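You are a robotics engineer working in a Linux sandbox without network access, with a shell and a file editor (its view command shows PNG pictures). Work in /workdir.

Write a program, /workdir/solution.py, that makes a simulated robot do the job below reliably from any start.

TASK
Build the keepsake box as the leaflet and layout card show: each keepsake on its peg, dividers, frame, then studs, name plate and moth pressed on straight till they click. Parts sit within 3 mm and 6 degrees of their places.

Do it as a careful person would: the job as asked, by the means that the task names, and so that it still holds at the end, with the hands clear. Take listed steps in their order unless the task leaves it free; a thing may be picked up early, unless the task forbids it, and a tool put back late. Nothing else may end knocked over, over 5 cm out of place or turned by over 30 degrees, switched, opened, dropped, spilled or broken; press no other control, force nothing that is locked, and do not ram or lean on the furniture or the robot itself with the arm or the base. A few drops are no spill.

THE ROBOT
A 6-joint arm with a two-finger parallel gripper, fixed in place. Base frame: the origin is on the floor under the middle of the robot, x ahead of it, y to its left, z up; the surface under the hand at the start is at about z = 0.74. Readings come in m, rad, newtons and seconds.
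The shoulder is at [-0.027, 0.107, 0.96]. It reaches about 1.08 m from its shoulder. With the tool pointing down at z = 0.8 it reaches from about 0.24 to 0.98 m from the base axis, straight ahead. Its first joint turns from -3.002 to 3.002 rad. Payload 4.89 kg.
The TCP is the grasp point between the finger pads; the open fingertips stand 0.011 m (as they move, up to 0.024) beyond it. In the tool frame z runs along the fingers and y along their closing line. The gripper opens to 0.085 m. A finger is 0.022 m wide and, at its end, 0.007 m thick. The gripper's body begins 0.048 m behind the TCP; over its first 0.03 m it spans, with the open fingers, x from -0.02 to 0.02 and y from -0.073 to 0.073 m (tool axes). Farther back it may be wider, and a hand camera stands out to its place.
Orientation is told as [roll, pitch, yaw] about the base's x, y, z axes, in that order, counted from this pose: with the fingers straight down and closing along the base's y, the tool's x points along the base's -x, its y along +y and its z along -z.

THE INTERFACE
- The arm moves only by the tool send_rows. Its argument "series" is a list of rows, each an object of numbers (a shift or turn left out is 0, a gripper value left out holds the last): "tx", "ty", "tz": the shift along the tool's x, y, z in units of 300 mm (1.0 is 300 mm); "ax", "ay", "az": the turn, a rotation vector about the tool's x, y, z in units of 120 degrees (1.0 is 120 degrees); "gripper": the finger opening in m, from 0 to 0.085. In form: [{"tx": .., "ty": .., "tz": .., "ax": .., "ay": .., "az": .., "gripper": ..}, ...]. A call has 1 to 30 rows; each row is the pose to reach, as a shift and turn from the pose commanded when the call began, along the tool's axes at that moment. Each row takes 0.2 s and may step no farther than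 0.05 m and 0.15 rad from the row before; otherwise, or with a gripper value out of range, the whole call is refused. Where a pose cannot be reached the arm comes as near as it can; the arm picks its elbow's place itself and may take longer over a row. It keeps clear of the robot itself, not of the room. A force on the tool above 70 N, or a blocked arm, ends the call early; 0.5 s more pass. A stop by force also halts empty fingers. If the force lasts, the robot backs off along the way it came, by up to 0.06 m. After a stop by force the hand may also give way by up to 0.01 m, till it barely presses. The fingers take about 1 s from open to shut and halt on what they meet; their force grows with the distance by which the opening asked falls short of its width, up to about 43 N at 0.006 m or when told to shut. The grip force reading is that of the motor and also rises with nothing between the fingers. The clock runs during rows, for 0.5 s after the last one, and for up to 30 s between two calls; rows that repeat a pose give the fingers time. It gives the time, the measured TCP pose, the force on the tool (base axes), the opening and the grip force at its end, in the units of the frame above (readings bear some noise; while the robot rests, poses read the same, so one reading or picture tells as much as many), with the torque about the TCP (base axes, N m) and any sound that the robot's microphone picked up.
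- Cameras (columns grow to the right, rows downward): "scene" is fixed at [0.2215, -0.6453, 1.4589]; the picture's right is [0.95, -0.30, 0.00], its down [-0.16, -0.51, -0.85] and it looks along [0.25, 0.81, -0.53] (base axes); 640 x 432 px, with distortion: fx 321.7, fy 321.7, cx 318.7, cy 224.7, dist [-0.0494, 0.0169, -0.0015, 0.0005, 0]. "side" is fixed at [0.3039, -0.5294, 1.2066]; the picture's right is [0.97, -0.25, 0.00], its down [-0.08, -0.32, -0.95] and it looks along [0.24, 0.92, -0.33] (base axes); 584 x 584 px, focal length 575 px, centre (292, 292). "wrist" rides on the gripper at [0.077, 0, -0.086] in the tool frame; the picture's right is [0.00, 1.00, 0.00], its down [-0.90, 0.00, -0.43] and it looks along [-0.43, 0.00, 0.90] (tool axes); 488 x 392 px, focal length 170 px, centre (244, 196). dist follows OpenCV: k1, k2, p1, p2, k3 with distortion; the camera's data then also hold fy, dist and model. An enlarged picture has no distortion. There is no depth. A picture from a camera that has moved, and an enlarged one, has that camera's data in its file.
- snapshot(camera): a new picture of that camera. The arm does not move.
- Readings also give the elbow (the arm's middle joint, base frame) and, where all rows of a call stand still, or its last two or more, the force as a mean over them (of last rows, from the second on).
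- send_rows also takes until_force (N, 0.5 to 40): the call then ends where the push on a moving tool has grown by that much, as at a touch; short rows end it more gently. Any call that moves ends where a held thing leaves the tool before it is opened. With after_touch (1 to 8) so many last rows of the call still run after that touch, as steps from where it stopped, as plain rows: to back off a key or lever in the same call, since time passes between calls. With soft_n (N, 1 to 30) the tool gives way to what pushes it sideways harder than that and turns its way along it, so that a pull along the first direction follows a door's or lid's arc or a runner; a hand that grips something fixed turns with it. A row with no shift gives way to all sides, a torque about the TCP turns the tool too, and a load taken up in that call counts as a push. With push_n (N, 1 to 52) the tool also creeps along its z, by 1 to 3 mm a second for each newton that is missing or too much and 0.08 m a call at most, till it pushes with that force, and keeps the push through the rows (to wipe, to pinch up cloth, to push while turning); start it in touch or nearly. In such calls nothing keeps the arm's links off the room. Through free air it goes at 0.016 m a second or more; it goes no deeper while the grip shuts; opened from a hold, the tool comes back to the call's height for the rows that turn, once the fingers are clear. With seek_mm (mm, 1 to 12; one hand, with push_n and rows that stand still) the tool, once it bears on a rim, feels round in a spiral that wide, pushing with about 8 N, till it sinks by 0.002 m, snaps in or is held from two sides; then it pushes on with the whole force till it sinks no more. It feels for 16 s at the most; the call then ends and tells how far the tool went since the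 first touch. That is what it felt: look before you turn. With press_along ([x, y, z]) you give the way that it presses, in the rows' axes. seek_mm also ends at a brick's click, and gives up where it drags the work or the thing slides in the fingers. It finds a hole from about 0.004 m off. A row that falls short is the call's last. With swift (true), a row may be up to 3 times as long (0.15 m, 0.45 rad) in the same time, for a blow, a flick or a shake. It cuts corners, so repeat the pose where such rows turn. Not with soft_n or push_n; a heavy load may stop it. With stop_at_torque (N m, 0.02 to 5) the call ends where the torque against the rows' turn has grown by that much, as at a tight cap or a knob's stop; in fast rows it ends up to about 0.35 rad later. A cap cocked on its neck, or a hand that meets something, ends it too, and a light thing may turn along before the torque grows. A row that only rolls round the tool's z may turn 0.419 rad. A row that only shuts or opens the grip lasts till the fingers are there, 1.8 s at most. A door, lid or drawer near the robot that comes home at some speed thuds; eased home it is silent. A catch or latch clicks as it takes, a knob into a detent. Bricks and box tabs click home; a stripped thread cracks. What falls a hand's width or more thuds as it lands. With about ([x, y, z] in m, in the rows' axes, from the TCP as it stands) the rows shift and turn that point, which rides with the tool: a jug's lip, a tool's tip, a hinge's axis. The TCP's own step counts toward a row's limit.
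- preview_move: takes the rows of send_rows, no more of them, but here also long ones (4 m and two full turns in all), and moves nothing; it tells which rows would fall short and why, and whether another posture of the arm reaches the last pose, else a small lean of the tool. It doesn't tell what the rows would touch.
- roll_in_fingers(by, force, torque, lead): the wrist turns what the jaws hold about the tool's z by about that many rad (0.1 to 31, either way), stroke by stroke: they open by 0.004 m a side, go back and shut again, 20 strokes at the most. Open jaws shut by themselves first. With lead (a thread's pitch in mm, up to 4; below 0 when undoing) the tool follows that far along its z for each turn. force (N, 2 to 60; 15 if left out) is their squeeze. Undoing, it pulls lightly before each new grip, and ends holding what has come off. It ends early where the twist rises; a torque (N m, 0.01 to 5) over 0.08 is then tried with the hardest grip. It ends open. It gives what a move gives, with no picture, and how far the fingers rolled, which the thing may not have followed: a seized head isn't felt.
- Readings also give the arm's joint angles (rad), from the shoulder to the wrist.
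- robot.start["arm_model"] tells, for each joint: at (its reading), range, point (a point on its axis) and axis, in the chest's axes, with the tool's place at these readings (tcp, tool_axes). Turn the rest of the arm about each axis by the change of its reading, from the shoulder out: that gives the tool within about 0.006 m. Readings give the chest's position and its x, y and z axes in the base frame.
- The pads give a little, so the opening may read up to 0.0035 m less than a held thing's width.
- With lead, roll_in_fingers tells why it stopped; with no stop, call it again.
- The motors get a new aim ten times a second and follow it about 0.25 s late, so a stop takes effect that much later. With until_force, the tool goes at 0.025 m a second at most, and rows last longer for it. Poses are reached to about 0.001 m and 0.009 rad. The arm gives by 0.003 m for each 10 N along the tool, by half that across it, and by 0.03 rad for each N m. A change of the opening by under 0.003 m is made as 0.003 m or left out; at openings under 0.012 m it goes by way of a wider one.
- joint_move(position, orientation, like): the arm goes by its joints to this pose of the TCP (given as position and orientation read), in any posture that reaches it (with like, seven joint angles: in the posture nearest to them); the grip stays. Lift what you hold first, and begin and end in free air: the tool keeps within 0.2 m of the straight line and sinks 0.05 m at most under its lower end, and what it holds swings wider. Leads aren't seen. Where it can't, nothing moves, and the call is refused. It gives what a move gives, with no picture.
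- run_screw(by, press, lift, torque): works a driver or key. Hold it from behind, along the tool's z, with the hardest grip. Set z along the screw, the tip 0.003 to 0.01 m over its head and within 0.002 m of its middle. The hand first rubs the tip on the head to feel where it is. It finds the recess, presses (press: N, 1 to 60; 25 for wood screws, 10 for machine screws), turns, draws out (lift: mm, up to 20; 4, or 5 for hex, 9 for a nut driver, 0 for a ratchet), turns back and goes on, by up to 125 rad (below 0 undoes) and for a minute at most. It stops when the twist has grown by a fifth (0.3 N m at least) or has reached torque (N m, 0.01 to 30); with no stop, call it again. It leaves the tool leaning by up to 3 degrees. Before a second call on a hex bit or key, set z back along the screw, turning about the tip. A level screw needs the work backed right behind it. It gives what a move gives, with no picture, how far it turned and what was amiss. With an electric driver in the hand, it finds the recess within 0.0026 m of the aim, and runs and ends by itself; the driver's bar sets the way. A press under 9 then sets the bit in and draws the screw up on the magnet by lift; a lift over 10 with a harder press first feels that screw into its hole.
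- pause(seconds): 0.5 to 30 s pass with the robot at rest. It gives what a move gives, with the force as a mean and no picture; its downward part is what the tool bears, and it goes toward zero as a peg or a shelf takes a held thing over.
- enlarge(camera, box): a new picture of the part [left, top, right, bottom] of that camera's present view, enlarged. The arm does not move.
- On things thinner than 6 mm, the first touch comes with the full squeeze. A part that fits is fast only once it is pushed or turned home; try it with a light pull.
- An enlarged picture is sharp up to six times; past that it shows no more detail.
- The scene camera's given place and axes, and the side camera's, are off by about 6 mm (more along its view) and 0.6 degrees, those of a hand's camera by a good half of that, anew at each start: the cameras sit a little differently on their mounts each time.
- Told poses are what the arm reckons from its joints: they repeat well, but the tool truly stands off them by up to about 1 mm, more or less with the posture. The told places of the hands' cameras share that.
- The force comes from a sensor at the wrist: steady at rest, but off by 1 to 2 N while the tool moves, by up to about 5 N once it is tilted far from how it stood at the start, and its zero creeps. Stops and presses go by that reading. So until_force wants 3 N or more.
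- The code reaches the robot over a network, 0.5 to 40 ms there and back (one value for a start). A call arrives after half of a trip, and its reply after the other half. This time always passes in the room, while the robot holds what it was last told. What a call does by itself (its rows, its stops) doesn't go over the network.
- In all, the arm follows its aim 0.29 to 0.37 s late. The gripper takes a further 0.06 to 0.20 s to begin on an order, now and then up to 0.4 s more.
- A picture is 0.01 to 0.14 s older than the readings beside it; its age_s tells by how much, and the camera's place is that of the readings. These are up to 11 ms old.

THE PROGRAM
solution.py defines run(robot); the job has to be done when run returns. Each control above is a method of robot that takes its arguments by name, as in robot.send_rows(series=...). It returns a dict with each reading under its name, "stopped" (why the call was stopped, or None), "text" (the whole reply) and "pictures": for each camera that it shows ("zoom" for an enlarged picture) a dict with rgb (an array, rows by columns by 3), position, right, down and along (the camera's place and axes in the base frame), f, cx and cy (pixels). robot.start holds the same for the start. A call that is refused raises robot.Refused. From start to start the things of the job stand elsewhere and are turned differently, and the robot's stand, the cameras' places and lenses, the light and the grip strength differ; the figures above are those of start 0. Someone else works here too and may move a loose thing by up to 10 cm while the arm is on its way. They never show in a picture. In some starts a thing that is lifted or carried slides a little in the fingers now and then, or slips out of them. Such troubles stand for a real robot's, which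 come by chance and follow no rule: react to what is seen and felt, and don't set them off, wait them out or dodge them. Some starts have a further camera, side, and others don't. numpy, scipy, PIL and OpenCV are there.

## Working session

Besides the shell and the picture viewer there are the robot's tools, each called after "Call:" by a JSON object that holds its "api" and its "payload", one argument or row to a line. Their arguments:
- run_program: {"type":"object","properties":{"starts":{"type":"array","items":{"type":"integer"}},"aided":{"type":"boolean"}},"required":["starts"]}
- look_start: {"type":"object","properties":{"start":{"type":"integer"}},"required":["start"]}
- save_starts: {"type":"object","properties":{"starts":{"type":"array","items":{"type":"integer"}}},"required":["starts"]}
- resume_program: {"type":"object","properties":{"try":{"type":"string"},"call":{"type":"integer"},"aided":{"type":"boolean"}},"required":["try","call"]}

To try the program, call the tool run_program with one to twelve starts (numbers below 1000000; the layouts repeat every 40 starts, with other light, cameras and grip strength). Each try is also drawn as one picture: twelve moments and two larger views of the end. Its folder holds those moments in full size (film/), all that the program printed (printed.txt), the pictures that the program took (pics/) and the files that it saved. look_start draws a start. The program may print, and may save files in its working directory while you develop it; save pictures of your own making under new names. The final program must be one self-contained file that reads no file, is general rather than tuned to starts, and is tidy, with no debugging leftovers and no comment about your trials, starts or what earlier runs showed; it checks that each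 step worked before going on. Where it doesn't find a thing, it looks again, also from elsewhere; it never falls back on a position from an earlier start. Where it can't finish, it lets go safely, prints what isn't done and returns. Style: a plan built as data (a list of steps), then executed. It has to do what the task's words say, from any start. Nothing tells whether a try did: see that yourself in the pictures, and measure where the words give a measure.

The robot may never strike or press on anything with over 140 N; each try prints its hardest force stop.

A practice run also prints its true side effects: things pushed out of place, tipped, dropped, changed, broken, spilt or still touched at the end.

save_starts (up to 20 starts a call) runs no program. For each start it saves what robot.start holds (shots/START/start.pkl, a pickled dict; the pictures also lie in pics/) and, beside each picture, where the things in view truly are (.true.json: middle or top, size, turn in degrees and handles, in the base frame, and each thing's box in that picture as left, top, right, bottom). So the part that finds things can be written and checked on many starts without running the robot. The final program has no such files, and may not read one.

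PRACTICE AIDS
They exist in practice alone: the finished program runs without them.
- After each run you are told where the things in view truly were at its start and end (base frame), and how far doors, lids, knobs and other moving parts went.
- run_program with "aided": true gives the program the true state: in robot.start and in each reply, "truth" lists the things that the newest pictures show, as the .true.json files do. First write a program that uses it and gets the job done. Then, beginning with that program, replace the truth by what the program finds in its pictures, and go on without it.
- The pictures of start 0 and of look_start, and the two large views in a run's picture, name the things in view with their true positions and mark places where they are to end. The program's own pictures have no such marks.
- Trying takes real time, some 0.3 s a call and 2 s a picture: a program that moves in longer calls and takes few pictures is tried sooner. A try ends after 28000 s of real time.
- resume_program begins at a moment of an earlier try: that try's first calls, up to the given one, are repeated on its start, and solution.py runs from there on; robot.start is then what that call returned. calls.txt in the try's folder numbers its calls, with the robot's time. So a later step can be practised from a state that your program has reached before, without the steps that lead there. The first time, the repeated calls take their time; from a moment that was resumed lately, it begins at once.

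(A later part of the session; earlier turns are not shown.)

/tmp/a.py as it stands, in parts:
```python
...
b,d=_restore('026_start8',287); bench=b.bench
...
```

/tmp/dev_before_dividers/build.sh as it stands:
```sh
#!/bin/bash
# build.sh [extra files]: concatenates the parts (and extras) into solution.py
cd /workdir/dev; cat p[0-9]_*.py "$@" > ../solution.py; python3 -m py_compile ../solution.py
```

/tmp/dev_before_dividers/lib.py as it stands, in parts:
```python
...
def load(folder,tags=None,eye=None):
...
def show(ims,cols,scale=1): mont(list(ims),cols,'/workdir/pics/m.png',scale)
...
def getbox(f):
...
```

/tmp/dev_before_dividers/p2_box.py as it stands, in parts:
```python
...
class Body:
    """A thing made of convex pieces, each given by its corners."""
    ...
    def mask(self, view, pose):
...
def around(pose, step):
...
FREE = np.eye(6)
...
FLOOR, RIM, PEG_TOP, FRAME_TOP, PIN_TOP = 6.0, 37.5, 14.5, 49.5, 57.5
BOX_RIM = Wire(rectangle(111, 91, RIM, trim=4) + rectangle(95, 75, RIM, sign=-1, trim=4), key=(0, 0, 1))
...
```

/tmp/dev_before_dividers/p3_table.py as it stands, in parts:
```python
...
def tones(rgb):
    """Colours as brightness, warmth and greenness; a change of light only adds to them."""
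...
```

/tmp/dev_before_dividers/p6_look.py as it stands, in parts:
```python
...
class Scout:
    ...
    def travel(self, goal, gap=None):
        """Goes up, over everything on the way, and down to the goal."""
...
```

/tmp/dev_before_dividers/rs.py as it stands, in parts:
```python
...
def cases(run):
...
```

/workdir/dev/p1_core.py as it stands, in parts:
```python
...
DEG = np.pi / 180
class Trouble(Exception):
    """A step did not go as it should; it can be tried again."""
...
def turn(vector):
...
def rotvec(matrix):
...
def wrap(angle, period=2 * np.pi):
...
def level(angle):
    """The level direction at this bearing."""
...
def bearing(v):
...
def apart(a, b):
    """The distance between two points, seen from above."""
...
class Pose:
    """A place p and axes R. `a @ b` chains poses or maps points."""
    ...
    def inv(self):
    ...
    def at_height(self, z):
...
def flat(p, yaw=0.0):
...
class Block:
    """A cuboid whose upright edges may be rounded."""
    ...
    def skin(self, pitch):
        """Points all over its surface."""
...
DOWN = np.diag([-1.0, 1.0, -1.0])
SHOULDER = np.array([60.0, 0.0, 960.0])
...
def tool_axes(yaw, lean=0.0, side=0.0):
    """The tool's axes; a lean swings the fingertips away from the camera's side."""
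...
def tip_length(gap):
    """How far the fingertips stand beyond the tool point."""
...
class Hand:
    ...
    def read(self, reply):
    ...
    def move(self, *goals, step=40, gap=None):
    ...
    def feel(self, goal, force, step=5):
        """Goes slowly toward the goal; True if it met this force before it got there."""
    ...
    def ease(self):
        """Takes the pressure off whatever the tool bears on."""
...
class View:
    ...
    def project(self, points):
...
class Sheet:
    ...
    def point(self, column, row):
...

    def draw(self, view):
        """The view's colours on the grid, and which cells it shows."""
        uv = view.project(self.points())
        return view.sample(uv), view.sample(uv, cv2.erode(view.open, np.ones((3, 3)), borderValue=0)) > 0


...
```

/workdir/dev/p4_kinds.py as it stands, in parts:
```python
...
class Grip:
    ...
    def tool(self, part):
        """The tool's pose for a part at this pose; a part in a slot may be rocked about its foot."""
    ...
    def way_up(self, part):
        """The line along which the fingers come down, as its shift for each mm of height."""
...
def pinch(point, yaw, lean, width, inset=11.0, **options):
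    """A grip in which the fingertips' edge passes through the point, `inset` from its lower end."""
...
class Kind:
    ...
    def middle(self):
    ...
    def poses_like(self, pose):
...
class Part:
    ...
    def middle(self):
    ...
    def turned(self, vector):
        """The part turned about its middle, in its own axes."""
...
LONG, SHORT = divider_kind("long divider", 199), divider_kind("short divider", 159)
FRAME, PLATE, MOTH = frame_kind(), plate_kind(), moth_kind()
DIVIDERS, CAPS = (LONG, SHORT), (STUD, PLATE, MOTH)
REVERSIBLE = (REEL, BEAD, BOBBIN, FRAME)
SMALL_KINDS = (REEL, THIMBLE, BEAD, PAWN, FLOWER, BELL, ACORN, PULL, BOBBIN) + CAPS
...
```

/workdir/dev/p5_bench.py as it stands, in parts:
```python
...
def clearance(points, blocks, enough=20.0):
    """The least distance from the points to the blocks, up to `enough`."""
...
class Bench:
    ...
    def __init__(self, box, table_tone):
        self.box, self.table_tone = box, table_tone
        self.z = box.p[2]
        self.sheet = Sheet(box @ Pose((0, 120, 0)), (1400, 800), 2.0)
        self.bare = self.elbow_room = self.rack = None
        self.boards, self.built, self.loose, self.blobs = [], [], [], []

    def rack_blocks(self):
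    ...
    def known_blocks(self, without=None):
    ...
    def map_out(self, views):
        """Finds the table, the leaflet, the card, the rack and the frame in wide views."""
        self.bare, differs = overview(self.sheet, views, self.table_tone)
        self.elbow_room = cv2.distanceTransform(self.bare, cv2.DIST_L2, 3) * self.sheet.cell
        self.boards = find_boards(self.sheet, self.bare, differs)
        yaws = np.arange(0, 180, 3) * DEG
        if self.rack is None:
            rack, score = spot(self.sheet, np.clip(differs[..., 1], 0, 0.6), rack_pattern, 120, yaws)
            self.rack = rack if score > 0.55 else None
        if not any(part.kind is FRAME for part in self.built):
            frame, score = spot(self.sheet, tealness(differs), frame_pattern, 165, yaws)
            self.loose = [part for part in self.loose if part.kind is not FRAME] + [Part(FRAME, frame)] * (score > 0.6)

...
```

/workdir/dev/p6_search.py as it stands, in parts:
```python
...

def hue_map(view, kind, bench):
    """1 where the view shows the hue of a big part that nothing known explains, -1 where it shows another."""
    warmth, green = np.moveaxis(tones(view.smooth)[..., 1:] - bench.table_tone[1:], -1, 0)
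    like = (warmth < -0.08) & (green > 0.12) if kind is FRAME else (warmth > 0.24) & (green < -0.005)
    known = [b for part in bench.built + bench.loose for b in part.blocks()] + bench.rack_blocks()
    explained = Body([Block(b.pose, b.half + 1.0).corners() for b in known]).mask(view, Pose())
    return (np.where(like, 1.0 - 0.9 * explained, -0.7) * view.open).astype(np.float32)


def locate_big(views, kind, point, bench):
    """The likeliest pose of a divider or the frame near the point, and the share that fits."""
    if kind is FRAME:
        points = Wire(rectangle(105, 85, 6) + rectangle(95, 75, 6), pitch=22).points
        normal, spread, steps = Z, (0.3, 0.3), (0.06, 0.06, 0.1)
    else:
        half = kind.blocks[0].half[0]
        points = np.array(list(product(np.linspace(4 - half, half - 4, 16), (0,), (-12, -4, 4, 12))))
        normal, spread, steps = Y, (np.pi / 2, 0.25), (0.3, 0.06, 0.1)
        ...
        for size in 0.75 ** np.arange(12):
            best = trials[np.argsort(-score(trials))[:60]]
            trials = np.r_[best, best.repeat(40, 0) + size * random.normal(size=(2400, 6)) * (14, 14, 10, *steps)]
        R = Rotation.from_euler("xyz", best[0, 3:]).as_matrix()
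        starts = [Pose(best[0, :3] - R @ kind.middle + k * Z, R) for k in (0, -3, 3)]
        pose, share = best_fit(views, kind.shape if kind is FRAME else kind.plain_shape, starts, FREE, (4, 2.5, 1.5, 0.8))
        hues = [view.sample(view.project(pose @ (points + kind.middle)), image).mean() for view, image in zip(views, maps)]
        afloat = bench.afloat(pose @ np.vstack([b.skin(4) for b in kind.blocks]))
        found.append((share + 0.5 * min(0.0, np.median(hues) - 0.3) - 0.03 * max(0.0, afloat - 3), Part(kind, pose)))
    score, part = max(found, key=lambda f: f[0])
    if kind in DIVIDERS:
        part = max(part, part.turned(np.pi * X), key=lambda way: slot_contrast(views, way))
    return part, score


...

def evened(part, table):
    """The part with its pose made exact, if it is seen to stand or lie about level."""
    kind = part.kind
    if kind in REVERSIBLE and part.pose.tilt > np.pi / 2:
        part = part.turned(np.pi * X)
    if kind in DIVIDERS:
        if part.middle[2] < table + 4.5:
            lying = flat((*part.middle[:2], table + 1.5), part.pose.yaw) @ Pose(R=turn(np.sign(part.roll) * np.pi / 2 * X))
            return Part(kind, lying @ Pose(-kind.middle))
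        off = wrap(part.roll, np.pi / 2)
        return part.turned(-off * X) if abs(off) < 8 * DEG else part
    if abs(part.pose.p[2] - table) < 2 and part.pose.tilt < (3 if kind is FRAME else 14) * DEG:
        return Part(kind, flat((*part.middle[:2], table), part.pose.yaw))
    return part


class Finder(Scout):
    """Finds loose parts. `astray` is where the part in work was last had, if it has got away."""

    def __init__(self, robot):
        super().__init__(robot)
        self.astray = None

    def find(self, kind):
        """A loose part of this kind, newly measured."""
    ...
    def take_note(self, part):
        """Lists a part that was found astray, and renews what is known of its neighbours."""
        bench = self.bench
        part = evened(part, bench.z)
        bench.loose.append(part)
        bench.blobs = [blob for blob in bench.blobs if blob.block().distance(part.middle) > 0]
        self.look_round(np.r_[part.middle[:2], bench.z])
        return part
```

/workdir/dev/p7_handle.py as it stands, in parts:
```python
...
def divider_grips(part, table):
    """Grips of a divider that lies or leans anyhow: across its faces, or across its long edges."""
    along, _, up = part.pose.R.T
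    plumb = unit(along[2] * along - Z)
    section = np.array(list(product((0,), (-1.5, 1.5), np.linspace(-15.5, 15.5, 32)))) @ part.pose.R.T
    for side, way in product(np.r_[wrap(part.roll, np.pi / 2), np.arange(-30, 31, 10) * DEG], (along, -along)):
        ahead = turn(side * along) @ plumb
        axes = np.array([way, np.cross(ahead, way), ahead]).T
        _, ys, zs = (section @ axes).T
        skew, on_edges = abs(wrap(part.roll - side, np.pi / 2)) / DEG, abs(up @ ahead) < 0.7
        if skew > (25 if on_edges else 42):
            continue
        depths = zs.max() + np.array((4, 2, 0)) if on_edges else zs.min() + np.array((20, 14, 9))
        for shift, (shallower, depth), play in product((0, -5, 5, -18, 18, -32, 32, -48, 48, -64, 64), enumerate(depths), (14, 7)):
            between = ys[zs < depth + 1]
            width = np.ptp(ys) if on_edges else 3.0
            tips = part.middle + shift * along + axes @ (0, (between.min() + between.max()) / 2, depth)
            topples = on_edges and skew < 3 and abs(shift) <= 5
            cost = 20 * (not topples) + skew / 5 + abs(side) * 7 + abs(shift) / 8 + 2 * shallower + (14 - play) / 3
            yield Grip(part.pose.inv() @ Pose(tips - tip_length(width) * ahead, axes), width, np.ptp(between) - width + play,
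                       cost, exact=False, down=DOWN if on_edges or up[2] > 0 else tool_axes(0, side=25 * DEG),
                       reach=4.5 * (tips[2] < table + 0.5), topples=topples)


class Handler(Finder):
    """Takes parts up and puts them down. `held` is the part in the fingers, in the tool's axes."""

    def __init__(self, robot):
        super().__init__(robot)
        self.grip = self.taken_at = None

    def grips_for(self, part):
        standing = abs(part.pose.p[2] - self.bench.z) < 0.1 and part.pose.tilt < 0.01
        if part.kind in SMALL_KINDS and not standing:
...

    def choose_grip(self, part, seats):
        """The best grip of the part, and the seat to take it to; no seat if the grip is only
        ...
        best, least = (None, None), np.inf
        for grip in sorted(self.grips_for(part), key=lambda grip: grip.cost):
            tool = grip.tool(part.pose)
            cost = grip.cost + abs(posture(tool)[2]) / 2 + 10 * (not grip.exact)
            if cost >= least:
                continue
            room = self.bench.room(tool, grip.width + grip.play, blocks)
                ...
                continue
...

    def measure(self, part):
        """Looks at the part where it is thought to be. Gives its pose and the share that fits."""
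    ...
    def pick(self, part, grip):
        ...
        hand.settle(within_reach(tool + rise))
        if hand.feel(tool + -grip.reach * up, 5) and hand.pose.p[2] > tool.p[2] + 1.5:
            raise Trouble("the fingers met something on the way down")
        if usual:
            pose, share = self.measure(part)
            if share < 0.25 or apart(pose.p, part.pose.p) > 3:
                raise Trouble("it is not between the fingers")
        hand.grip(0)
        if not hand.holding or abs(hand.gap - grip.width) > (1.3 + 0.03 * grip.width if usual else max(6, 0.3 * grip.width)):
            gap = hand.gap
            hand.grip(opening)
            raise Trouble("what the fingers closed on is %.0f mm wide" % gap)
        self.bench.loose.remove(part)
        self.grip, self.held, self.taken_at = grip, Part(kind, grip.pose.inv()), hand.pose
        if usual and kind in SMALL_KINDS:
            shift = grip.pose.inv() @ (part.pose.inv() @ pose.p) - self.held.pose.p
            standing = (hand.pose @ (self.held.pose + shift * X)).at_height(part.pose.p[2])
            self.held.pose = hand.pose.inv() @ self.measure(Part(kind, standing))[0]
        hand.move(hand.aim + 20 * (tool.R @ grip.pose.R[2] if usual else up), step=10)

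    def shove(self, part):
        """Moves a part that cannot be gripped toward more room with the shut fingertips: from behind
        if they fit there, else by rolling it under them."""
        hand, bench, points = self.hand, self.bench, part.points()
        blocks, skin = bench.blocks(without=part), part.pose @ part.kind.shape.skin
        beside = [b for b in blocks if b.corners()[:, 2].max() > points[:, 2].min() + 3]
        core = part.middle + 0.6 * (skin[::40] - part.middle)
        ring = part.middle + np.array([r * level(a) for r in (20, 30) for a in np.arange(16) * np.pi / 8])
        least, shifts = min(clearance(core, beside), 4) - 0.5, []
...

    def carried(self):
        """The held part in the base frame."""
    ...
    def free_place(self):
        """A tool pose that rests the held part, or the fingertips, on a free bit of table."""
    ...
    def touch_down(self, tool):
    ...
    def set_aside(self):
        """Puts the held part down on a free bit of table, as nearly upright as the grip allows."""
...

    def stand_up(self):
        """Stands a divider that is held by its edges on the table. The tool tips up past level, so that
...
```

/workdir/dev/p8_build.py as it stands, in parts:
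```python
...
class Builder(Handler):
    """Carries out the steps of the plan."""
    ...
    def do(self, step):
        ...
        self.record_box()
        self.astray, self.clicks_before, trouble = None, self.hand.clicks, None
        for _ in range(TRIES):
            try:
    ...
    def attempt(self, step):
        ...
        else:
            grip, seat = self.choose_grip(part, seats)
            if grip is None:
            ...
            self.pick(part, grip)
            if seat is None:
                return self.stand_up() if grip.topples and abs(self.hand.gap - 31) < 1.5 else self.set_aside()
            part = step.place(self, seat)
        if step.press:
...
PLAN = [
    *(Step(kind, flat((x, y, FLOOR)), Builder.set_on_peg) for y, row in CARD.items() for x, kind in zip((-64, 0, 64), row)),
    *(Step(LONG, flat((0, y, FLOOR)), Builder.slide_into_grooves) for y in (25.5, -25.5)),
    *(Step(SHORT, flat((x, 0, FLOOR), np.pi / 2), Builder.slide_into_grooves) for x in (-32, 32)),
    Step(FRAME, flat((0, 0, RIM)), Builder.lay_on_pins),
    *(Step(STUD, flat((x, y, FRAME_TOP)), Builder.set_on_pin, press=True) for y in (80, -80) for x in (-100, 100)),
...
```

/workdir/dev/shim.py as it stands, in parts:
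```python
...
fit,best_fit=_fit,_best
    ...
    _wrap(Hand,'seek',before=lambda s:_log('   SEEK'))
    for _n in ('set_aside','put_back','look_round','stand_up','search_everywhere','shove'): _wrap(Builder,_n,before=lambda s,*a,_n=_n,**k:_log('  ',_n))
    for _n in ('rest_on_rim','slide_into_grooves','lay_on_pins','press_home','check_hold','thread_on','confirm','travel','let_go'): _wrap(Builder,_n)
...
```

```bash
cd /workdir; python3 - <<'E'
def sub(f,a,b):
    s=open('dev/'+f).read(); assert s.count(a)==1,(f,a,s.count(a)); open('dev/'+f,'w').write(s.replace(a,b))
def between(f,a,b,new):
    s=open('dev/'+f).read(); i=s.index(a); j=s.index(b,i) if b else len(s); open('dev/'+f,'w').write(s[:i]+new+s[j:])

# table top mask
sub('p5_bench.py','self.bare = self.elbow_room = self.rack = None','self.bare = self.top = self.elbow_room = self.rack = None')
sub('p5_bench.py','''        self.elbow_room = cv2''','''        self.top = cv2.fillConvexPoly(np.zeros_like(self.bare), cv2.convexHull(cv2.findNonZero(self.bare)), 1)
        self.elbow_room = cv2''')
sub('p1_core.py','''    def draw(self, view):''','''    def seen_from(self, view, image):
        """An image on this grid as the view would show it."""
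        corners = np.array(list(product((0.0, 9.0), repeat=2)))
        inside = corners + ((self.pose.inv() @ view.pose.p)[:2] + np.array(self.size) / 2) / self.cell
        warp = cv2.getPerspectiveTransform(np.float32(inside), np.float32(view.project(self.point(*inside.T))))
        return cv2.warpPerspective(image, warp, view.open.shape[::-1])

    def draw(self, view):''')
between('p6_search.py','def hue_map(','def locate_big','''def hue_map(view, kind, bench):
    """1 where the view shows the hue of a big part that nothing known explains, below 0 where it shows another."""
    warmth, green = np.moveaxis(tones(view.smooth)[..., 1:] - bench.table_tone[1:], -1, 0)
    like = (warmth < -0.08) & (green > 0.12) if kind is FRAME else (warmth > 0.24) & (green < -0.005)
    known = [b for part in bench.built + bench.loose for b in part.blocks()] + bench.rack_blocks()
    explained = Body([Block(b.pose, b.half + 1.0).corners() for b in known]).mask(view, Pose())
    return (np.where(like, bench.sheet.seen_from(view, bench.top) * (1.0 - 0.9 * explained), -0.7) * view.open).astype(np.float32)


''')
sub('p6_search.py','0.5 * min(0.0, np.median(hues) - 0.3)','1.5 * min(0.0, np.median(hues) - 0.25)')
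between('p6_search.py','def evened(','class Finder','''def evened(part, bench):
    """The part with its pose made exact, if it is seen to stand or lie about level."""
    kind = part.kind
    if kind in REVERSIBLE and part.pose.tilt > np.pi / 2:
        part = part.turned(np.pi * X)
    if kind not in DIVIDERS:
        stands = abs(part.pose.p[2] - bench.z) < 2 and part.pose.tilt < (3 if kind is FRAME else 14) * DEG
        return Part(kind, flat((*part.middle[:2], bench.z), part.pose.yaw)) if stands else part
    if part.middle[2] < bench.z + 4.5:
        lying = flat((*part.middle[:2], bench.z + 1.5), part.pose.yaw) @ Pose(R=turn(np.sign(part.roll) * np.pi / 2 * X))
        return Part(kind, lying @ Pose(-kind.middle))
    off = wrap(part.roll, np.pi / 2)
    if abs(off) < 8 * DEG:
        part = part.turned(-off * X)
    if abs(part.pose.R[2, 1]) > 0.999:
        slab, blocks = part.blocks()[0], bench.known_blocks()
        core = Block(slab.pose, slab.half - (2, 0, 2)).skin(2)
        lifts = [up for up in np.arange(-3, 3, 0.25) if clearance(core + up * Z, blocks, 1) >= 0]
        part.pose += (lifts[0] if lifts and lifts[0] > -3 else 0) * Z
    return part


''')
sub('p6_search.py','evened(part, bench.z)','evened(part, bench)')

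sub('p7_handle.py','''        depths = zs.max() + np.array((4, 2, 0)) if on_edges else zs.min() + np.array((20, 14, 9))
        for shift, (shallower, depth), play in product((0, -5, 5, -18, 18, -32, 32, -48, 48, -64, 64), enumerate(depths), (14, 7)):
''','''        depths = ([(zs.max() + beyond, cost) for beyond, cost in ((4.5, 0), (2.5, 2), (-1.3, 8))] if on_edges else
                  [(zs.min() + within, cost) for within, cost in ((20, 0), (14, 2), (9, 4))])
        for shift, (depth, cost), play in product((0, -5, 5, -18, 18, -32, 32, -48, 48, -64, 64), depths, (14, 7)):
''')
sub('p7_handle.py','''            cost = 20 * (not topples) + skew / 5 + abs(side) * 7 + abs(shift) / 8 + 2 * shallower + (14 - play) / 3
''','''            cost += 20 * (not topples) + skew / 5 + abs(side) * 7 + abs(shift) / 8 + (14 - play) / 3
''')
sub('p7_handle.py','''reach=4.5 * (tips[2] < table + 0.5), topples=topples)''','''reach=0.0 if not on_edges or depth > zs.max() else 6.0 if tips[2] < table + 2 else 2.5, topples=topples)''')
sub('p7_handle.py','''        self.grip = self.taken_at = None
''','''        self.grip = self.taken_at = None
        self.missed = []
''')
sub('p7_handle.py','''    """Takes parts up and puts them down. `held` is the part in the fingers, in the tool's axes."""''',
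'''    """Takes parts up and puts them down. `held` is the part in the fingers, in the tool's axes;
    `missed` lists the tool poses at which a grip has failed."""''')
sub('p7_handle.py','''    def choose_grip(self, part, seats):''','''    def choose_grip(self, part, grips, seats):''')
sub('p7_handle.py','''sorted(self.grips_for(part), key''','''sorted(grips, key''')
sub('p7_handle.py','''10 * (not grip.exact)
''','''10 * (not grip.exact)
            cost += 6 * sum(apart(tool.p, old.p) < 8 and abs(tool.R[:, 1] @ old.R[:, 1]) > 0.97 for old in self.missed)
''')
between('p7_handle.py','        if hand.feel(tool + -grip.reach * up, 5)','    def shove','''        if hand.feel(tool + -grip.reach * up, 5) and hand.pose.p[2] > tool.p[2] + 1.5:
            self.missed.append(tool)
            raise Trouble("the fingers met something on the way down")
        self.close_on(part, grip)

    def close_on(self, part, grip):
        """Shuts the fingers on the part between them, and lifts it a little."""
        hand, kind, usual = self.hand, part.kind, grip.down is None
        if usual:
            pose, share = self.measure(part)
            if share < 0.25 or apart(pose.p, part.pose.p) > 3:
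                raise Trouble("it is not between the fingers")
        hand.grip(0)
        if not hand.holding or abs(hand.gap - grip.width) > (1.3 + 0.03 * grip.width if usual else 6):
            gap = hand.gap
            self.missed.append(hand.pose)
            hand.grip(grip.width + grip.play)
            raise Trouble("what the fingers closed on is %.0f mm wide" % gap)
        self.bench.loose.remove(part)
        self.grip, self.held, self.taken_at = grip, Part(kind, grip.pose.inv()), hand.pose
        if usual and kind in SMALL_KINDS:
            shift = grip.pose.inv() @ (part.pose.inv() @ pose.p) - self.held.pose.p
            standing = (hand.pose @ (self.held.pose + shift * X)).at_height(part.pose.p[2])
            self.held.pose = hand.pose.inv() @ self.measure(Part(kind, standing))[0]
        hand.move(hand.aim + 20 * (self.carried().pose.R[:, 2] if grip.rock else grip.way_up(part.pose)), step=10)

''')
between('p7_handle.py','    def stand_up(self',None,'''    def topple(self):
        """Turns a grip on a divider's edges into one on its faces, and stands it on the table. The tool
        tips up past level, so that the divider topples onto the lower finger."""
        hand, held = self.hand, self.held
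        place = self.free_place()
        outward = bearing(place.p - SHOULDER)
        top_side = np.sign(held.pose.R[1, 2])
        high = Pose(place.p, tool_axes(outward - top_side * np.pi / 2)).at_height(self.bench.z + 330)
        self.travel(high)
        hand.move(Pose(high.p, turn(-110 * DEG * level(outward + np.pi / 2)) @ high.R), step=25)
        hand.grip(37)
        hand.grip(37)
        hand.grip(0)
        if abs(hand.gap - 3) > 1.5:
            raise Trouble("it did not topple onto the finger")
        self.grip = pinch(np.zeros(3), np.pi, 0, 3, down=DOWN)
        held.pose = Pose((held.middle[0], 0, tip_length(3) - 2), self.grip.pose.R.T)
        hand.move(high, step=25)
        self.touch_down(place)

    def regrip(self, seats):
        """Slides the fingers along a divider that stands between them, to a grip that is fit for building.
        Gives the seat for that grip."""
        hand, pose = self.hand, self.carried().pose
        part = Part(self.held.kind, flat((*pose.p[:2], self.bench.z), pose.yaw))
        grips = [g for g in part.kind.grips if np.allclose(g.pose.R, self.grip.pose.R) and not g.rock]
        grip, seat = self.choose_grip(part, grips, seats)
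        if grip is None:
            return None
        hand.ease()
        hand.grip(12)
        self.held, self.astray = None, part.middle
        self.bench.loose.append(part)
        hand.move(grip.tool(part.pose), step=8)
        part.pose = part.pose @ Pose((part.pose.inv() @ self.measure(part)[0].p) * X)
        hand.move(grip.tool(part.pose), step=8)
        hand.grip(0)
        hand.grip(12)
        self.close_on(part, grip)
        return seat


''')
sub('p7_handle.py','''        hand.grip(0)
        hand.grip(12)
        self.close_on''','''        self.close_on''')
sub('p8_build.py','''self.choose_grip(part, seats)''','''self.choose_grip(part, self.grips_for(part), seats)''')
sub('p8_build.py','''            if seat is None:
                return self.stand_up() if grip.topples and abs(self.hand.gap - 31) < 1.5 else self.set_aside()
''','''            if grip.topples and abs(self.hand.gap - grip.width) < 1.5:
                self.topple()
                seat = self.regrip(seats)
            if seat is None:
                return self.set_aside()
''')
sub('p8_build.py','''        self.astray, self.clicks_before, trouble = None, self.hand.clicks, None
''','''        self.astray, self.missed, self.clicks_before, trouble = None, [], self.hand.clicks, None
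''')
E
sed -i "s/'stand_up','search_everywhere','shove')/'topple','regrip','search_everywhere','shove')/" dev/shim.py; sed -i 's/stand_up/topple/' dev/sm.sh
grep -n "max(6, 0.3\|else 6)" dev/p7_handle.py
cat > /tmp/e3.py <<'E'
exec(open('/workdir/dev/rs.py').read())
import time
C={43:(332,442,518,620,731,751,760),47:(381,399,503,608),51:(355,438,459),52:(312,452,563)}
for s,calls in C.items():
    for c,n,l in cases('032_start%d'%s):
        if c in calls:
            views,kind,where,bench=l()
            bench.top = cv2.fillConvexPoly(np.zeros_like(bench.bare), cv2.convexHull(cv2.findNonZero(bench.bare)), 1)
            part,share=locate_big(views,kind,where,bench); part=evened(part,bench); bench.loose.append(part)
            h=Builder.__new__(Builder); h.bench=bench; h.missed=[]; t=time.time()
            seat=bench.box@(PLAN[9].seat if kind is LONG else PLAN[11].seat)
            g,st=h.choose_grip(part,h.grips_for(part),kind.poses_like(seat))
            f=lambda p:'%s r%.0f y%.0f pit%.0f %.2f'%(np.round(bench.box.inv()@p.middle,1),p.roll/DEG,wrap(p.pose.yaw-bench.box.yaw)/DEG,np.arcsin(p.pose.R[2,0])/DEG,share)
            if g is None: print(s,c,f(part),'NONE'); continue
            T=g.tool(part.pose)
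            print(s,c,kind.name[:5],f(part),'| cost %.1f w %.1f play %.1f shift %.0f tilt %.0f reach %.1f top %d exact %d tipz %.1f t %.1f'%(g.cost,g.width,g.play,g.pose.p[0],180-T.tilt/DEG,g.reach,g.topples,g.exact,(T@(0,0,tip_length(g.width)))[2]-bench.z,time.time()-t))
E
python3 /tmp/e3.py
```

```text
162:        if not hand.holding or abs(hand.gap - grip.width) > (1.3 + 0.03 * grip.width if usual else 6):
43 332 long  [72.7 87.3 39.2] r-90 y104 pit0 0.80 | cost 8.6 w 31.0 play 14.0 shift 5 tilt 0 reach 2.5 top 1 exact 0 tipz 39.0 t 0.3
43 442 long  [129.7  69.5  47.6] r-0 y1 pit-20 0.69 | cost 20.0 w 3.0 play 14.0 shift 0 tilt 20 reach 0.0 top 0 exact 0 tipz 43.3 t 0.1
43 518 short [216.7  89.6  12.3] r-90 y18 pit8 0.67 | cost 0.0 w 31.0 play 14.0 shift 0 tilt 8 reach 0.0 top 1 exact 0 tipz 6.4 t 0.1
43 620 short [ 406.3 -112.4   15.2] r-0 y15 pit-0 0.88 | cost 4.8 w 3.0 play 9.0 shift 0 tilt 0 reach 0.0 top 0 exact 1 tipz 18.7 t 0.6
43 731 [133.4 400.   78.6] r75 y54 pit-12 0.27 NONE
43 751 short [ 406.8 -112.    16. ] r0 y15 pit-0 0.80 | cost 2.8 w 3.0 play 9.0 shift 0 tilt 0 reach 0.0 top 0 exact 1 tipz 14.5 t 0.7
43 760 short [ 406.6 -112.2   15.5] r0 y15 pit-0 0.83 | cost 2.8 w 3.0 play 9.0 shift 0 tilt 0 reach 0.0 top 0 exact 1 tipz 14.0 t 0.6
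47 381 [246.  116.4  15.8] r-90 y0 pit-0 0.56 NONE
47 399 long  [220.1 109.4  13.9] r-90 y0 pit7 0.72 | cost 28.0 w 31.0 play 14.0 shift -64 tilt 7 reach 0.0 top 0 exact 0 tipz 0.3 t 0.6
47 503 long  [58.4 20.4 39.3] r90 y-13 pit0 0.66 | cost 0.6 w 31.0 play 14.0 shift -5 tilt 0 reach 0.0 top 1 exact 0 tipz 33.3 t 0.3
47 608 short [-40.    1.2  53.5] r0 y90 pit0 0.72 | cost 2.8 w 3.0 play 9.0 shift 0 tilt 0 reach 0.0 top 0 exact 1 tipz 52.0 t 0.3
51 355 long  [143.8  69.7  30. ] r-81 y31 pit-15 0.76 | cost 1.1 w 31.0 play 14.0 shift 0 tilt 17 reach 0.0 top 1 exact 0 tipz 24.3 t 0.1
51 438 long  [99.5 42.6 39.4] r-90 y36 pit1 0.78 | cost 8.0 w 31.0 play 14.0 shift -0 tilt 1 reach 2.5 top 1 exact 0 tipz 39.2 t 0.3
51 459 long  [93.  52.  39.2] r-90 y36 pit1 0.61 | cost 8.0 w 31.0 play 14.0 shift 0 tilt 1 reach 2.5 top 1 exact 0 tipz 39.0 t 0.3
52 312 long  [37.5 41.1 31.7] r-72 y17 pit12 0.73 | cost 5.1 w 31.0 play 7.0 shift -5 tilt 21 reach 0.0 top 1 exact 0 tipz 25.1 t 0.4
52 452 short [250.6  79.7  15.7] r-90 y5 pit-0 0.71 | cost 8.0 w 31.0 play 14.0 shift 0 tilt 0 reach 2.5 top 1 exact 0 tipz 15.5 t 0.2
52 563 short [249.5 159.4  15.8] r-90 y15 pit-0 0.68 | cost 8.0 w 31.0 play 14.0 shift -0 tilt 0 reach 2.5 top 1 exact 0 tipz 15.6 t 0.3
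```

```bash
cd /workdir; sed -i 's/self.grip = pinch(np.zeros(3), np.pi, 0, 3, down=DOWN)/self.grip = Grip(Pose(R=DOWN), 3, down=DOWN)/; s/held.pose = Pose((held.middle\[0\], 0, tip_length(3) - 2), self.grip.pose.R.T)/held.pose = Pose((held.middle[0], 0, tip_length(3) - 2), DOWN)/' dev/p7_handle.py; bash dev/build.sh shim.py t_drop.py t_3.py; grep "^\[1\(17[0-9]\|1[89][0-9]\|20[0-9]\)|" runs/031_start10/log.txt | cut -c1-150 | head -24; python3 dev/v.py 4 0.8 031:10:354,355,356,357r 031:10:364,365,366,367r 031:10:369,370,371,372,373,374
```

```text
[1171|1846]    locate_small v364-367 [-267.45  103.46    5.07] tilt 4 yaw 64 score 0.70 cpu 2
[1171|1846]    look_round
[1174|1854]   found [-267.45  103.46    5.5 ] tilt 0 yaw 64
[1174|1854]   grip cost 0.0 [ 0.  0. 25.] w 16.1 lean 0 rock 0 play 12 seat True 
[1176|1859]    fit v369 measure<pick STUD share 0.87 d(tool) [0.19 0.53 0.  ] dyaw 0.00 
[1176|1859]    fit v369 measure<pick STUD share 0.93 d(tool) [0.19 0.54 0.  ] dyaw 0.00 
[1180|1866]    rows 9 {'until_force': 5} z 765.5 gap 28.4 F [ 0.6 -0.1  0. ]  
[1181|1866]    fit v370 measure<pick STUD share 0.93 d(tool) [-0.03 -0.    0.  ] dyaw 0.00 
[1181|1866]    fit v370 measure<pick STUD share 0.97 d(tool) [-0.03 -0.01  0.  ] dyaw 0.00 
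[1183|1868]    fit v371 measure<pick STUD share 0.95 d(tool) [-0.    0.36  0.  ] dyaw 0.00 
[1183|1868]    fit v371 measure<pick STUD share 0.98 d(tool) [0.   0.38 0.  ] dyaw 0.00 
[1184|1869]   held gap 16.0 [-0.03  0.38 25.4 ] nominal [ 0.  0. 25.]
[1188|1876]    fit v372 check_hold<aim_at_tip STUD share 0.83 d(tool) [ 0.   -0.    0.49] dyaw 0.00 
[1189|1876]    fit v373 aim_at_tip<thread_on PIN share 0.78 d(tool) [-3.21  0.01  0.01] dyaw 0.00 
[1191|1879]    rows 5 {'until_force': 5} z 829.5 gap 16.0 F [0.5 0.  0.6] row 3: the force on the tool cha 
[1191|1879]   lower -> 14.3
[1191|1879]    SEEK
[1192|1887]    rows 5 {'push_n': 8, 'seek_mm': 3} z 823.6 gap 16.0 F [-2.4 -2.4  3.2] row 5: it sank and bears again,  
[1192|1887] !! TROUBLE in thread_on it does not go on
[1192|1887]    free_hand
[1193|1888]    set_aside
[1195|1893]    rows 9 {'until_force': 4} z 768.4 gap 16.0 F [0.5 0.3 0.4] row 9: the force on the tool cha 
[1207|1909]    lead [143.32  39.4   10.  ]
```

View /workdir/pics/m.png

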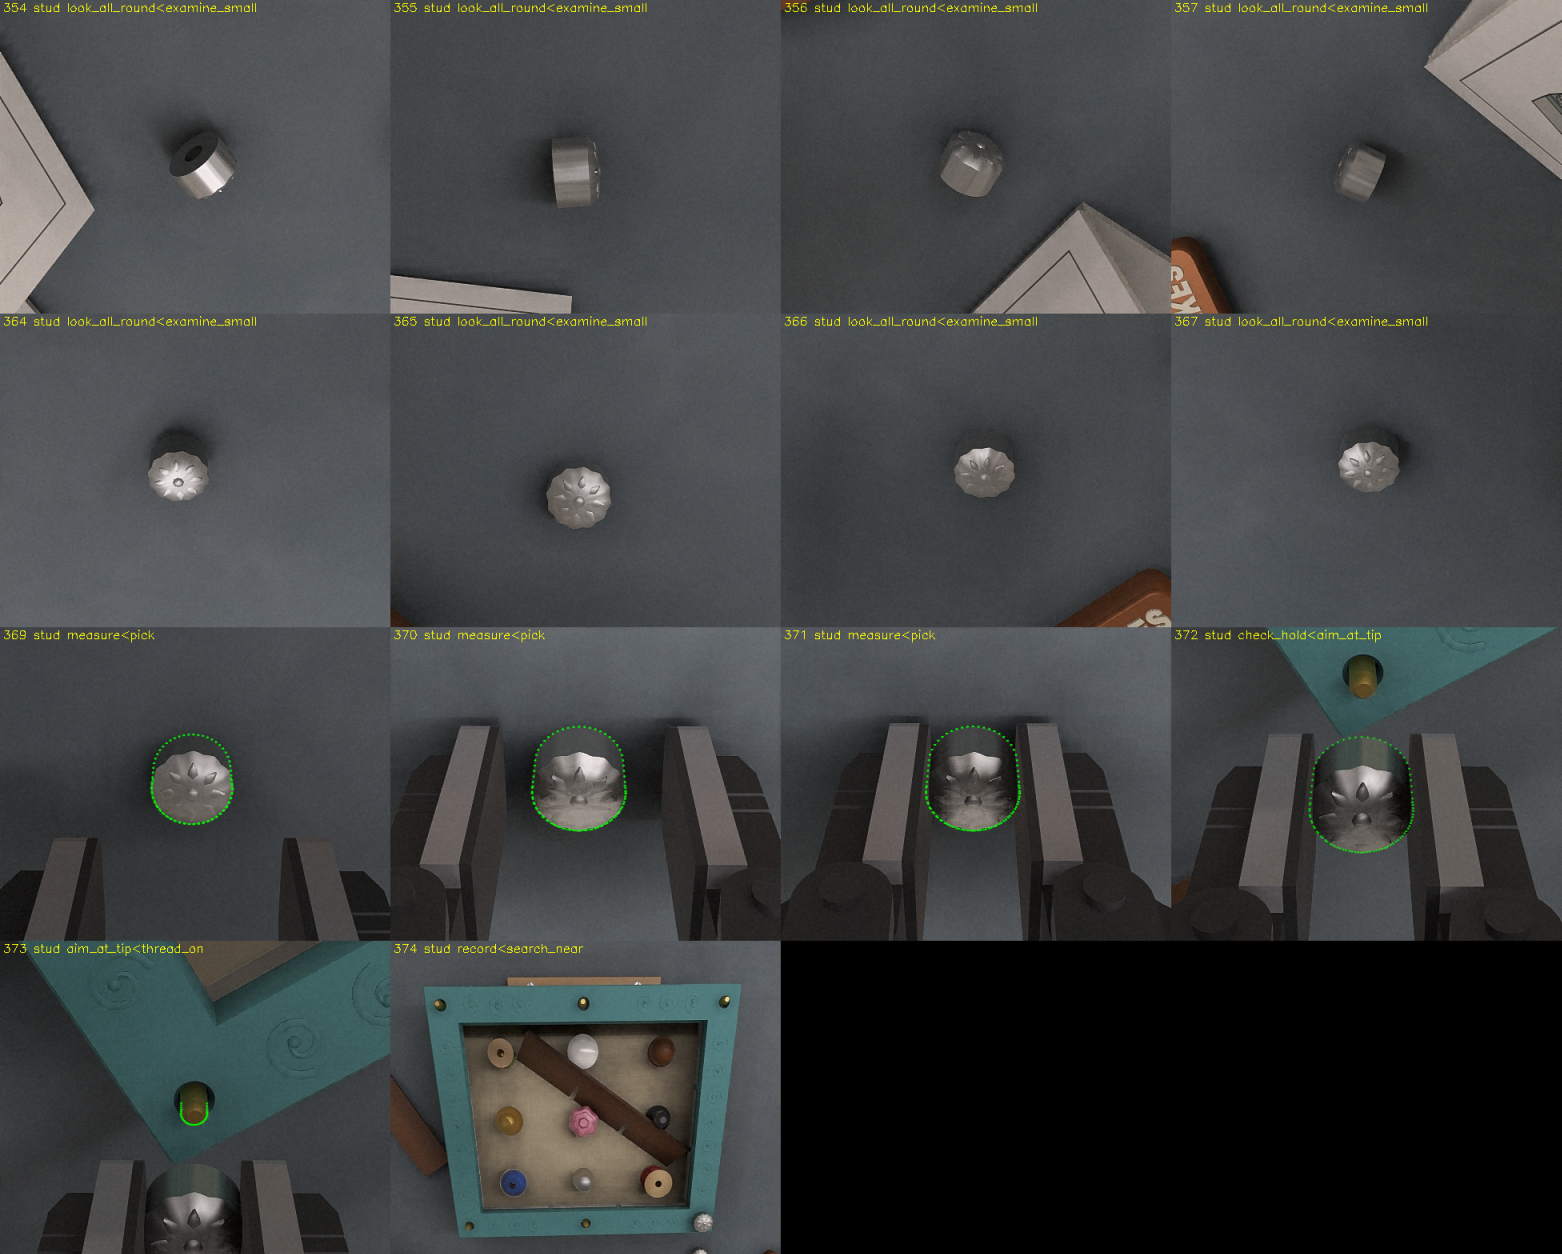

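```bash
cd /workdir; cat > /tmp/e4.py <<'E'
exec(open('/workdir/dev/v.py').read().split("if __name__")[0])
f='/workdir/runs/031_start10'; box,e=getbox(f)
for v in load(f,lambda n,t:'record_box' in t):
    if v.n<130 or v.n>460: continue
    sh,z=(FRAME.shape,RIM) if v.n>335 else (BOX_RIM,0)
    p,s=best_fit([v],sh,around(box+z*Z,4),FREE,(5,3,1.5,1))
    d=box.inv()@p
    print(v.n,v.tag,d.p,rotvec(d.R)/DEG,'%.2f'%s)
E
python3 /tmp/e4.py; grep -h "STEP\|held gap\|F \[[^]]* -[0-9][0-9]\.\|F \[[^]]* -[4-9]\." runs/031_start10/log.txt | awk '/STEP 9 /{f=1} /STEP 15/{f=0} f' | cut -c1-110 | head -30
```

```text
136 long record<record_box [0.21 0.29 0.09] [ 0.02 -0.02  0.03] 0.83
177 long record<record_box [-0.59 -0.45 -0.13] [ 0.06 -0.09  0.27] 0.76
278 short record<record_box [-0.38  0.95 -0.48] [0.14 0.06 0.02] 0.87
307 short record<record_box [-0.25 -0.31 -0.09] [ 0.11 -0.03  0.18] 0.86
324 frame record<record_box [3.07 0.4  3.7 ] [ 0.13 -1.93  0.66] 0.86
337 stud record<record_box [ 1.    0.48 40.32] [-0.03 -2.25  0.27] 0.54
346 stud record<record_box [ 1.03  0.38 40.32] [ 0.21 -1.95  0.28] 0.54
408 stud record<record_box [-1.2  -0.45 36.9 ] [ 0.58 -0.6  -0.04] 0.54
417 stud record<record_box [-1.24  0.07 36.88] [ 0.51 -0.59 -0.03] 0.54
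[352|478] == STEP 9 long divider real 300
[366|497]   held gap 2.7 [ 0.   0.  46.5] nominal [ 0.   0.  46.5]
[409|581]   held gap 2.7 [-16.05   0.    49.56] nominal [-16.05   0.    49.56]
[481|690]   held gap 2.7 [-16.05   0.    49.56] nominal [-16.05   0.    49.56]
[523|748] == STEP 10 long divider real 589
[567|806]   held gap 34.0 [-5.   15.5  20.93] nominal [-5.   15.5  20.93]
[571|817]    rows 15 {} z 1070.9 gap 33.7 F [-4.1  5.6 -4. ]  
[576|823]    rows 3 {} z 1091.3 gap 0.0 F [-3.8  5.9 -4.7]  
[824|1307] == STEP 11 short divider real 926
[838|1327]   held gap 2.7 [ 0.   0.  42.5] nominal [ 0.   0.  42.5]
[866|1380]   held gap 2.7 [ 0.   0.  42.5] nominal [ 0.   0.  42.5]
[944|1490] == STEP 12 short divider real 1086
[957|1509]   held gap 2.7 [ 0.   0.  42.5] nominal [ 0.   0.  42.5]
[1023|1605] == STEP 13 frame real 1197
[1036|1624]   held gap 21.9 [ 0. 80. 25.] nominal [ 0. 80. 25.]
[1059|1662]   held gap 21.9 [  0. -80.  25.] nominal [  0. -80.  25.]
[1069|1677] == STEP 14 stud real 1255
[1083|1697]   held gap 16.0 [ 0.15  0.35 24.6 ] nominal [ 0.  0. 25.]
```

```bash
cd /workdir; grep "^\[\(9[4-9][0-9]\|10[0-2][0-9]\)|" runs/031_start10/log.txt | grep -v "look_at_rack\|locate_big<" | cut -c1-140 | sed 's/  */ /g' | head -44; python3 dev/v.py 4 0.8 031:10:307,312,313,324
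```

```text
[942|1484] locate_big v302-305 [341.71 205.21 11.17] tilt 85 yaw 15 score 0.57 cpu 2
[942|1484] look_round
[944|1490] found [341.71 205.21 11.17] tilt 85 yaw 15
[944|1490] NO GRIP -> RESCUE by shove
[944|1490] SKIP there is no room to grip it
[944|1490] == STEP 12 short divider real 1086
[948|1497] found [261.66 137.42 20.5 ] tilt 0 yaw -1
[948|1497] grip cost 4.8 [ 0. 0. 42.5] w 3.0 lean 0 rock 0 play 9 seat True 
[950|1500] fit v309 measure<pick SHORT share 0.62 d(tool) [-0.05 0.29 0. ] dyaw -0.02 
[954|1507] rows 5 {'until_force': 5} z 787.8 gap 12.1 F [-0.2 0. 0.3] 
[955|1507] fit v310 measure<pick SHORT share 0.66 d(tool) [0.01 0.07 0. ] dyaw -0.02 
[957|1509] held gap 2.7 [ 0. 0. 42.5] nominal [ 0. 0. 42.5]
[960|1516] rows 5 {'until_force': 8} z 823.1 gap 2.7 F [0.6 1.1 1. ] row 5: the force on the tool cha 
[960|1516] lower -> 5.8
[961|1516] fit v311 rest_on_rim<slide_into_grooves BOX_RIM share 0.80 d(tool) [-0.17 0.2 0.14] dyaw 0.02 
[962|1516] fit v312 rest_on_rim<slide_into_grooves None share 0.98 d(tool) [-0.38 0.45 0. ] dyaw 0.00 
[966|1522] rows 8 {'until_force': 8} z 806.2 gap 2.7 F [ 0.1 -0.2 1.4] row 7: the force on the tool cha 
[966|1522] lower -> 14.6
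[970|1529] rows 5 {'until_force': 8} z 821.9 gap 2.7 F [0.1 0. 0.8] row 5: the force on the tool cha 
[970|1529] lower -> 1.8
[971|1529] fit v313 rest_on_rim<slide_into_grooves BOX_RIM share 0.85 d(tool) [-1.23 -0.85 -0.17] dyaw -0.03 
[972|1529] fit v314 rest_on_rim<slide_into_grooves None share 1.00 d(tool) [ 0.11 0.28 -0. ] dyaw 0.00 
[977|1536] rows 8 {'until_force': 8} z 805.9 gap 2.7 F [2. 0.5 1.4] row 7: the force on the tool cha 
[977|1536] lower -> 15.5
[981|1542] rows 5 {'until_force': 8} z 829.3 gap 2.7 F [ 0.1 -0.4 -0.3] row 5: the force on the tool cha 
[981|1542] lower -> 10.4
[982|1542] fit v315 rest_on_rim<slide_into_grooves BOX_RIM share 0.50 d(tool) [ 0.84 -0.86 1.78] dyaw 0.22 
[983|1542] fit v316 rest_on_rim<slide_into_grooves None share 0.88 d(tool) [ 0.59 0.1 -0. ] dyaw 0.00 
[988|1550] rows 9 {'until_force': 8} z 826.5 gap 2.7 F [-0.4 -0.5 1.1] row 4: the force on the tool cha 
[988|1550] lower -> 28.7
[992|1556] rows 5 {'until_force': 8} z 826.7 gap 2.7 F [ 0.5 -0.4 0.5] row 5: the force on the tool cha 
[992|1556] lower -> 0.4
[993|1556] fit v317 rest_on_rim<slide_into_grooves BOX_RIM share 0.46 d(tool) [ 0.97 -1.27 1.52] dyaw 0.20 
[994|1556] fit v318 rest_on_rim<slide_into_grooves None share 0.89 d(tool) [-0.19 -0.08 0. ] dyaw 0.00 
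[999|1564] rows 8 {'until_force': 8} z 811.6 gap 2.7 F [ 1.3 -0.9 0.4] row 7: the force on the tool cha 
[999|1564] lower -> 16.4
[1003|1570] rows 5 {'until_force': 8} z 821.1 gap 2.7 F [-2.7 -3.3 4. ] 
[1003|1570] lower -> -2.6
[1003|1570] !! TROUBLE in rest_on_rim it does not span the box
[1003|1570] free_hand
[1005|1572] put_back
[1010|1582] rows 6 {'until_force': 10} z 789.6 gap 3.2 F [-3.6 -0.3 6.7] 
[1021|1600] locate_big v319-322 [341.47 204.09 10.74] tilt 85 yaw 15 score 0.50 cpu 2
[1021|1600] look_round
```

View /workdir/pics/m.png

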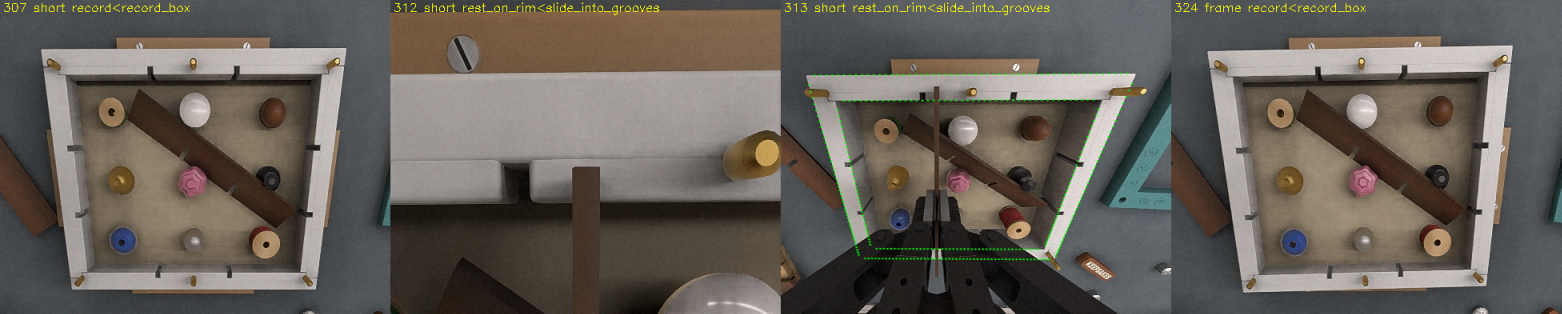

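```bash
cd /workdir; grep "^\[1\(19[3-9]\|2[0-9][0-9]\)|" runs/031_start10/log.txt | grep "lead\|found\|rows.*z 76\|let_go" | cut -c1-110 | head -12; cat > /tmp/e5.py <<'E'
exec(open('/workdir/dev/rs.py').read())
for c,n,l in cases('031_start10'):
    if c==1215:
        views,kind,where,bench=l(); print([(np.round(bench.box.inv()@b.pose.p)[:2]) for b in bench.blobs])
f='/workdir/runs/031_start10'
V=load(f,lambda n,t:n in (374,375,376,377,378,379,380,381) )
show([bgr(v) for v in V],4,0.8)
E
python3 /tmp/e5.py
```

```text
[1195|1893]    rows 9 {'until_force': 4} z 768.4 gap 16.0 F [0.5 0.3 0.4] row 9: the force on the tool cha 
[1207|1909]    lead [143.32  39.4   10.  ]
[1215|1925]    lead [ 238.74 -109.96   10.  ]
[1224|1947]    lead [264.06  79.94  10.  ]
[1233|1969]    lead [113.17  95.55  10.  ]
[1242|1991]    lead [196.97 138.17  10.  ]
[1256|2024]   found [-310.58  153.12    5.5 ] tilt 0 yaw 175
[1262|2035]    rows 9 {'until_force': 5} z 764.9 gap 28.4 F [ 0.1 -0.1  0.3]  
[1292|2079]   found [-116.5   128.93    5.5 ] tilt 0 yaw 178
[1298|2089]    rows 8 {'until_force': 5} z 765.2 gap 28.4 F [ 0.7 -0.1  0.3]  
[array([227.,  89.]), array([295., 158.]), array([296., 122.]), array([229., 181.]), array([315., 138.]), array([-114.,  129.]), array([-310.,  153.]), array([-209.,  149.]), array([-381.,  125.])]
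```

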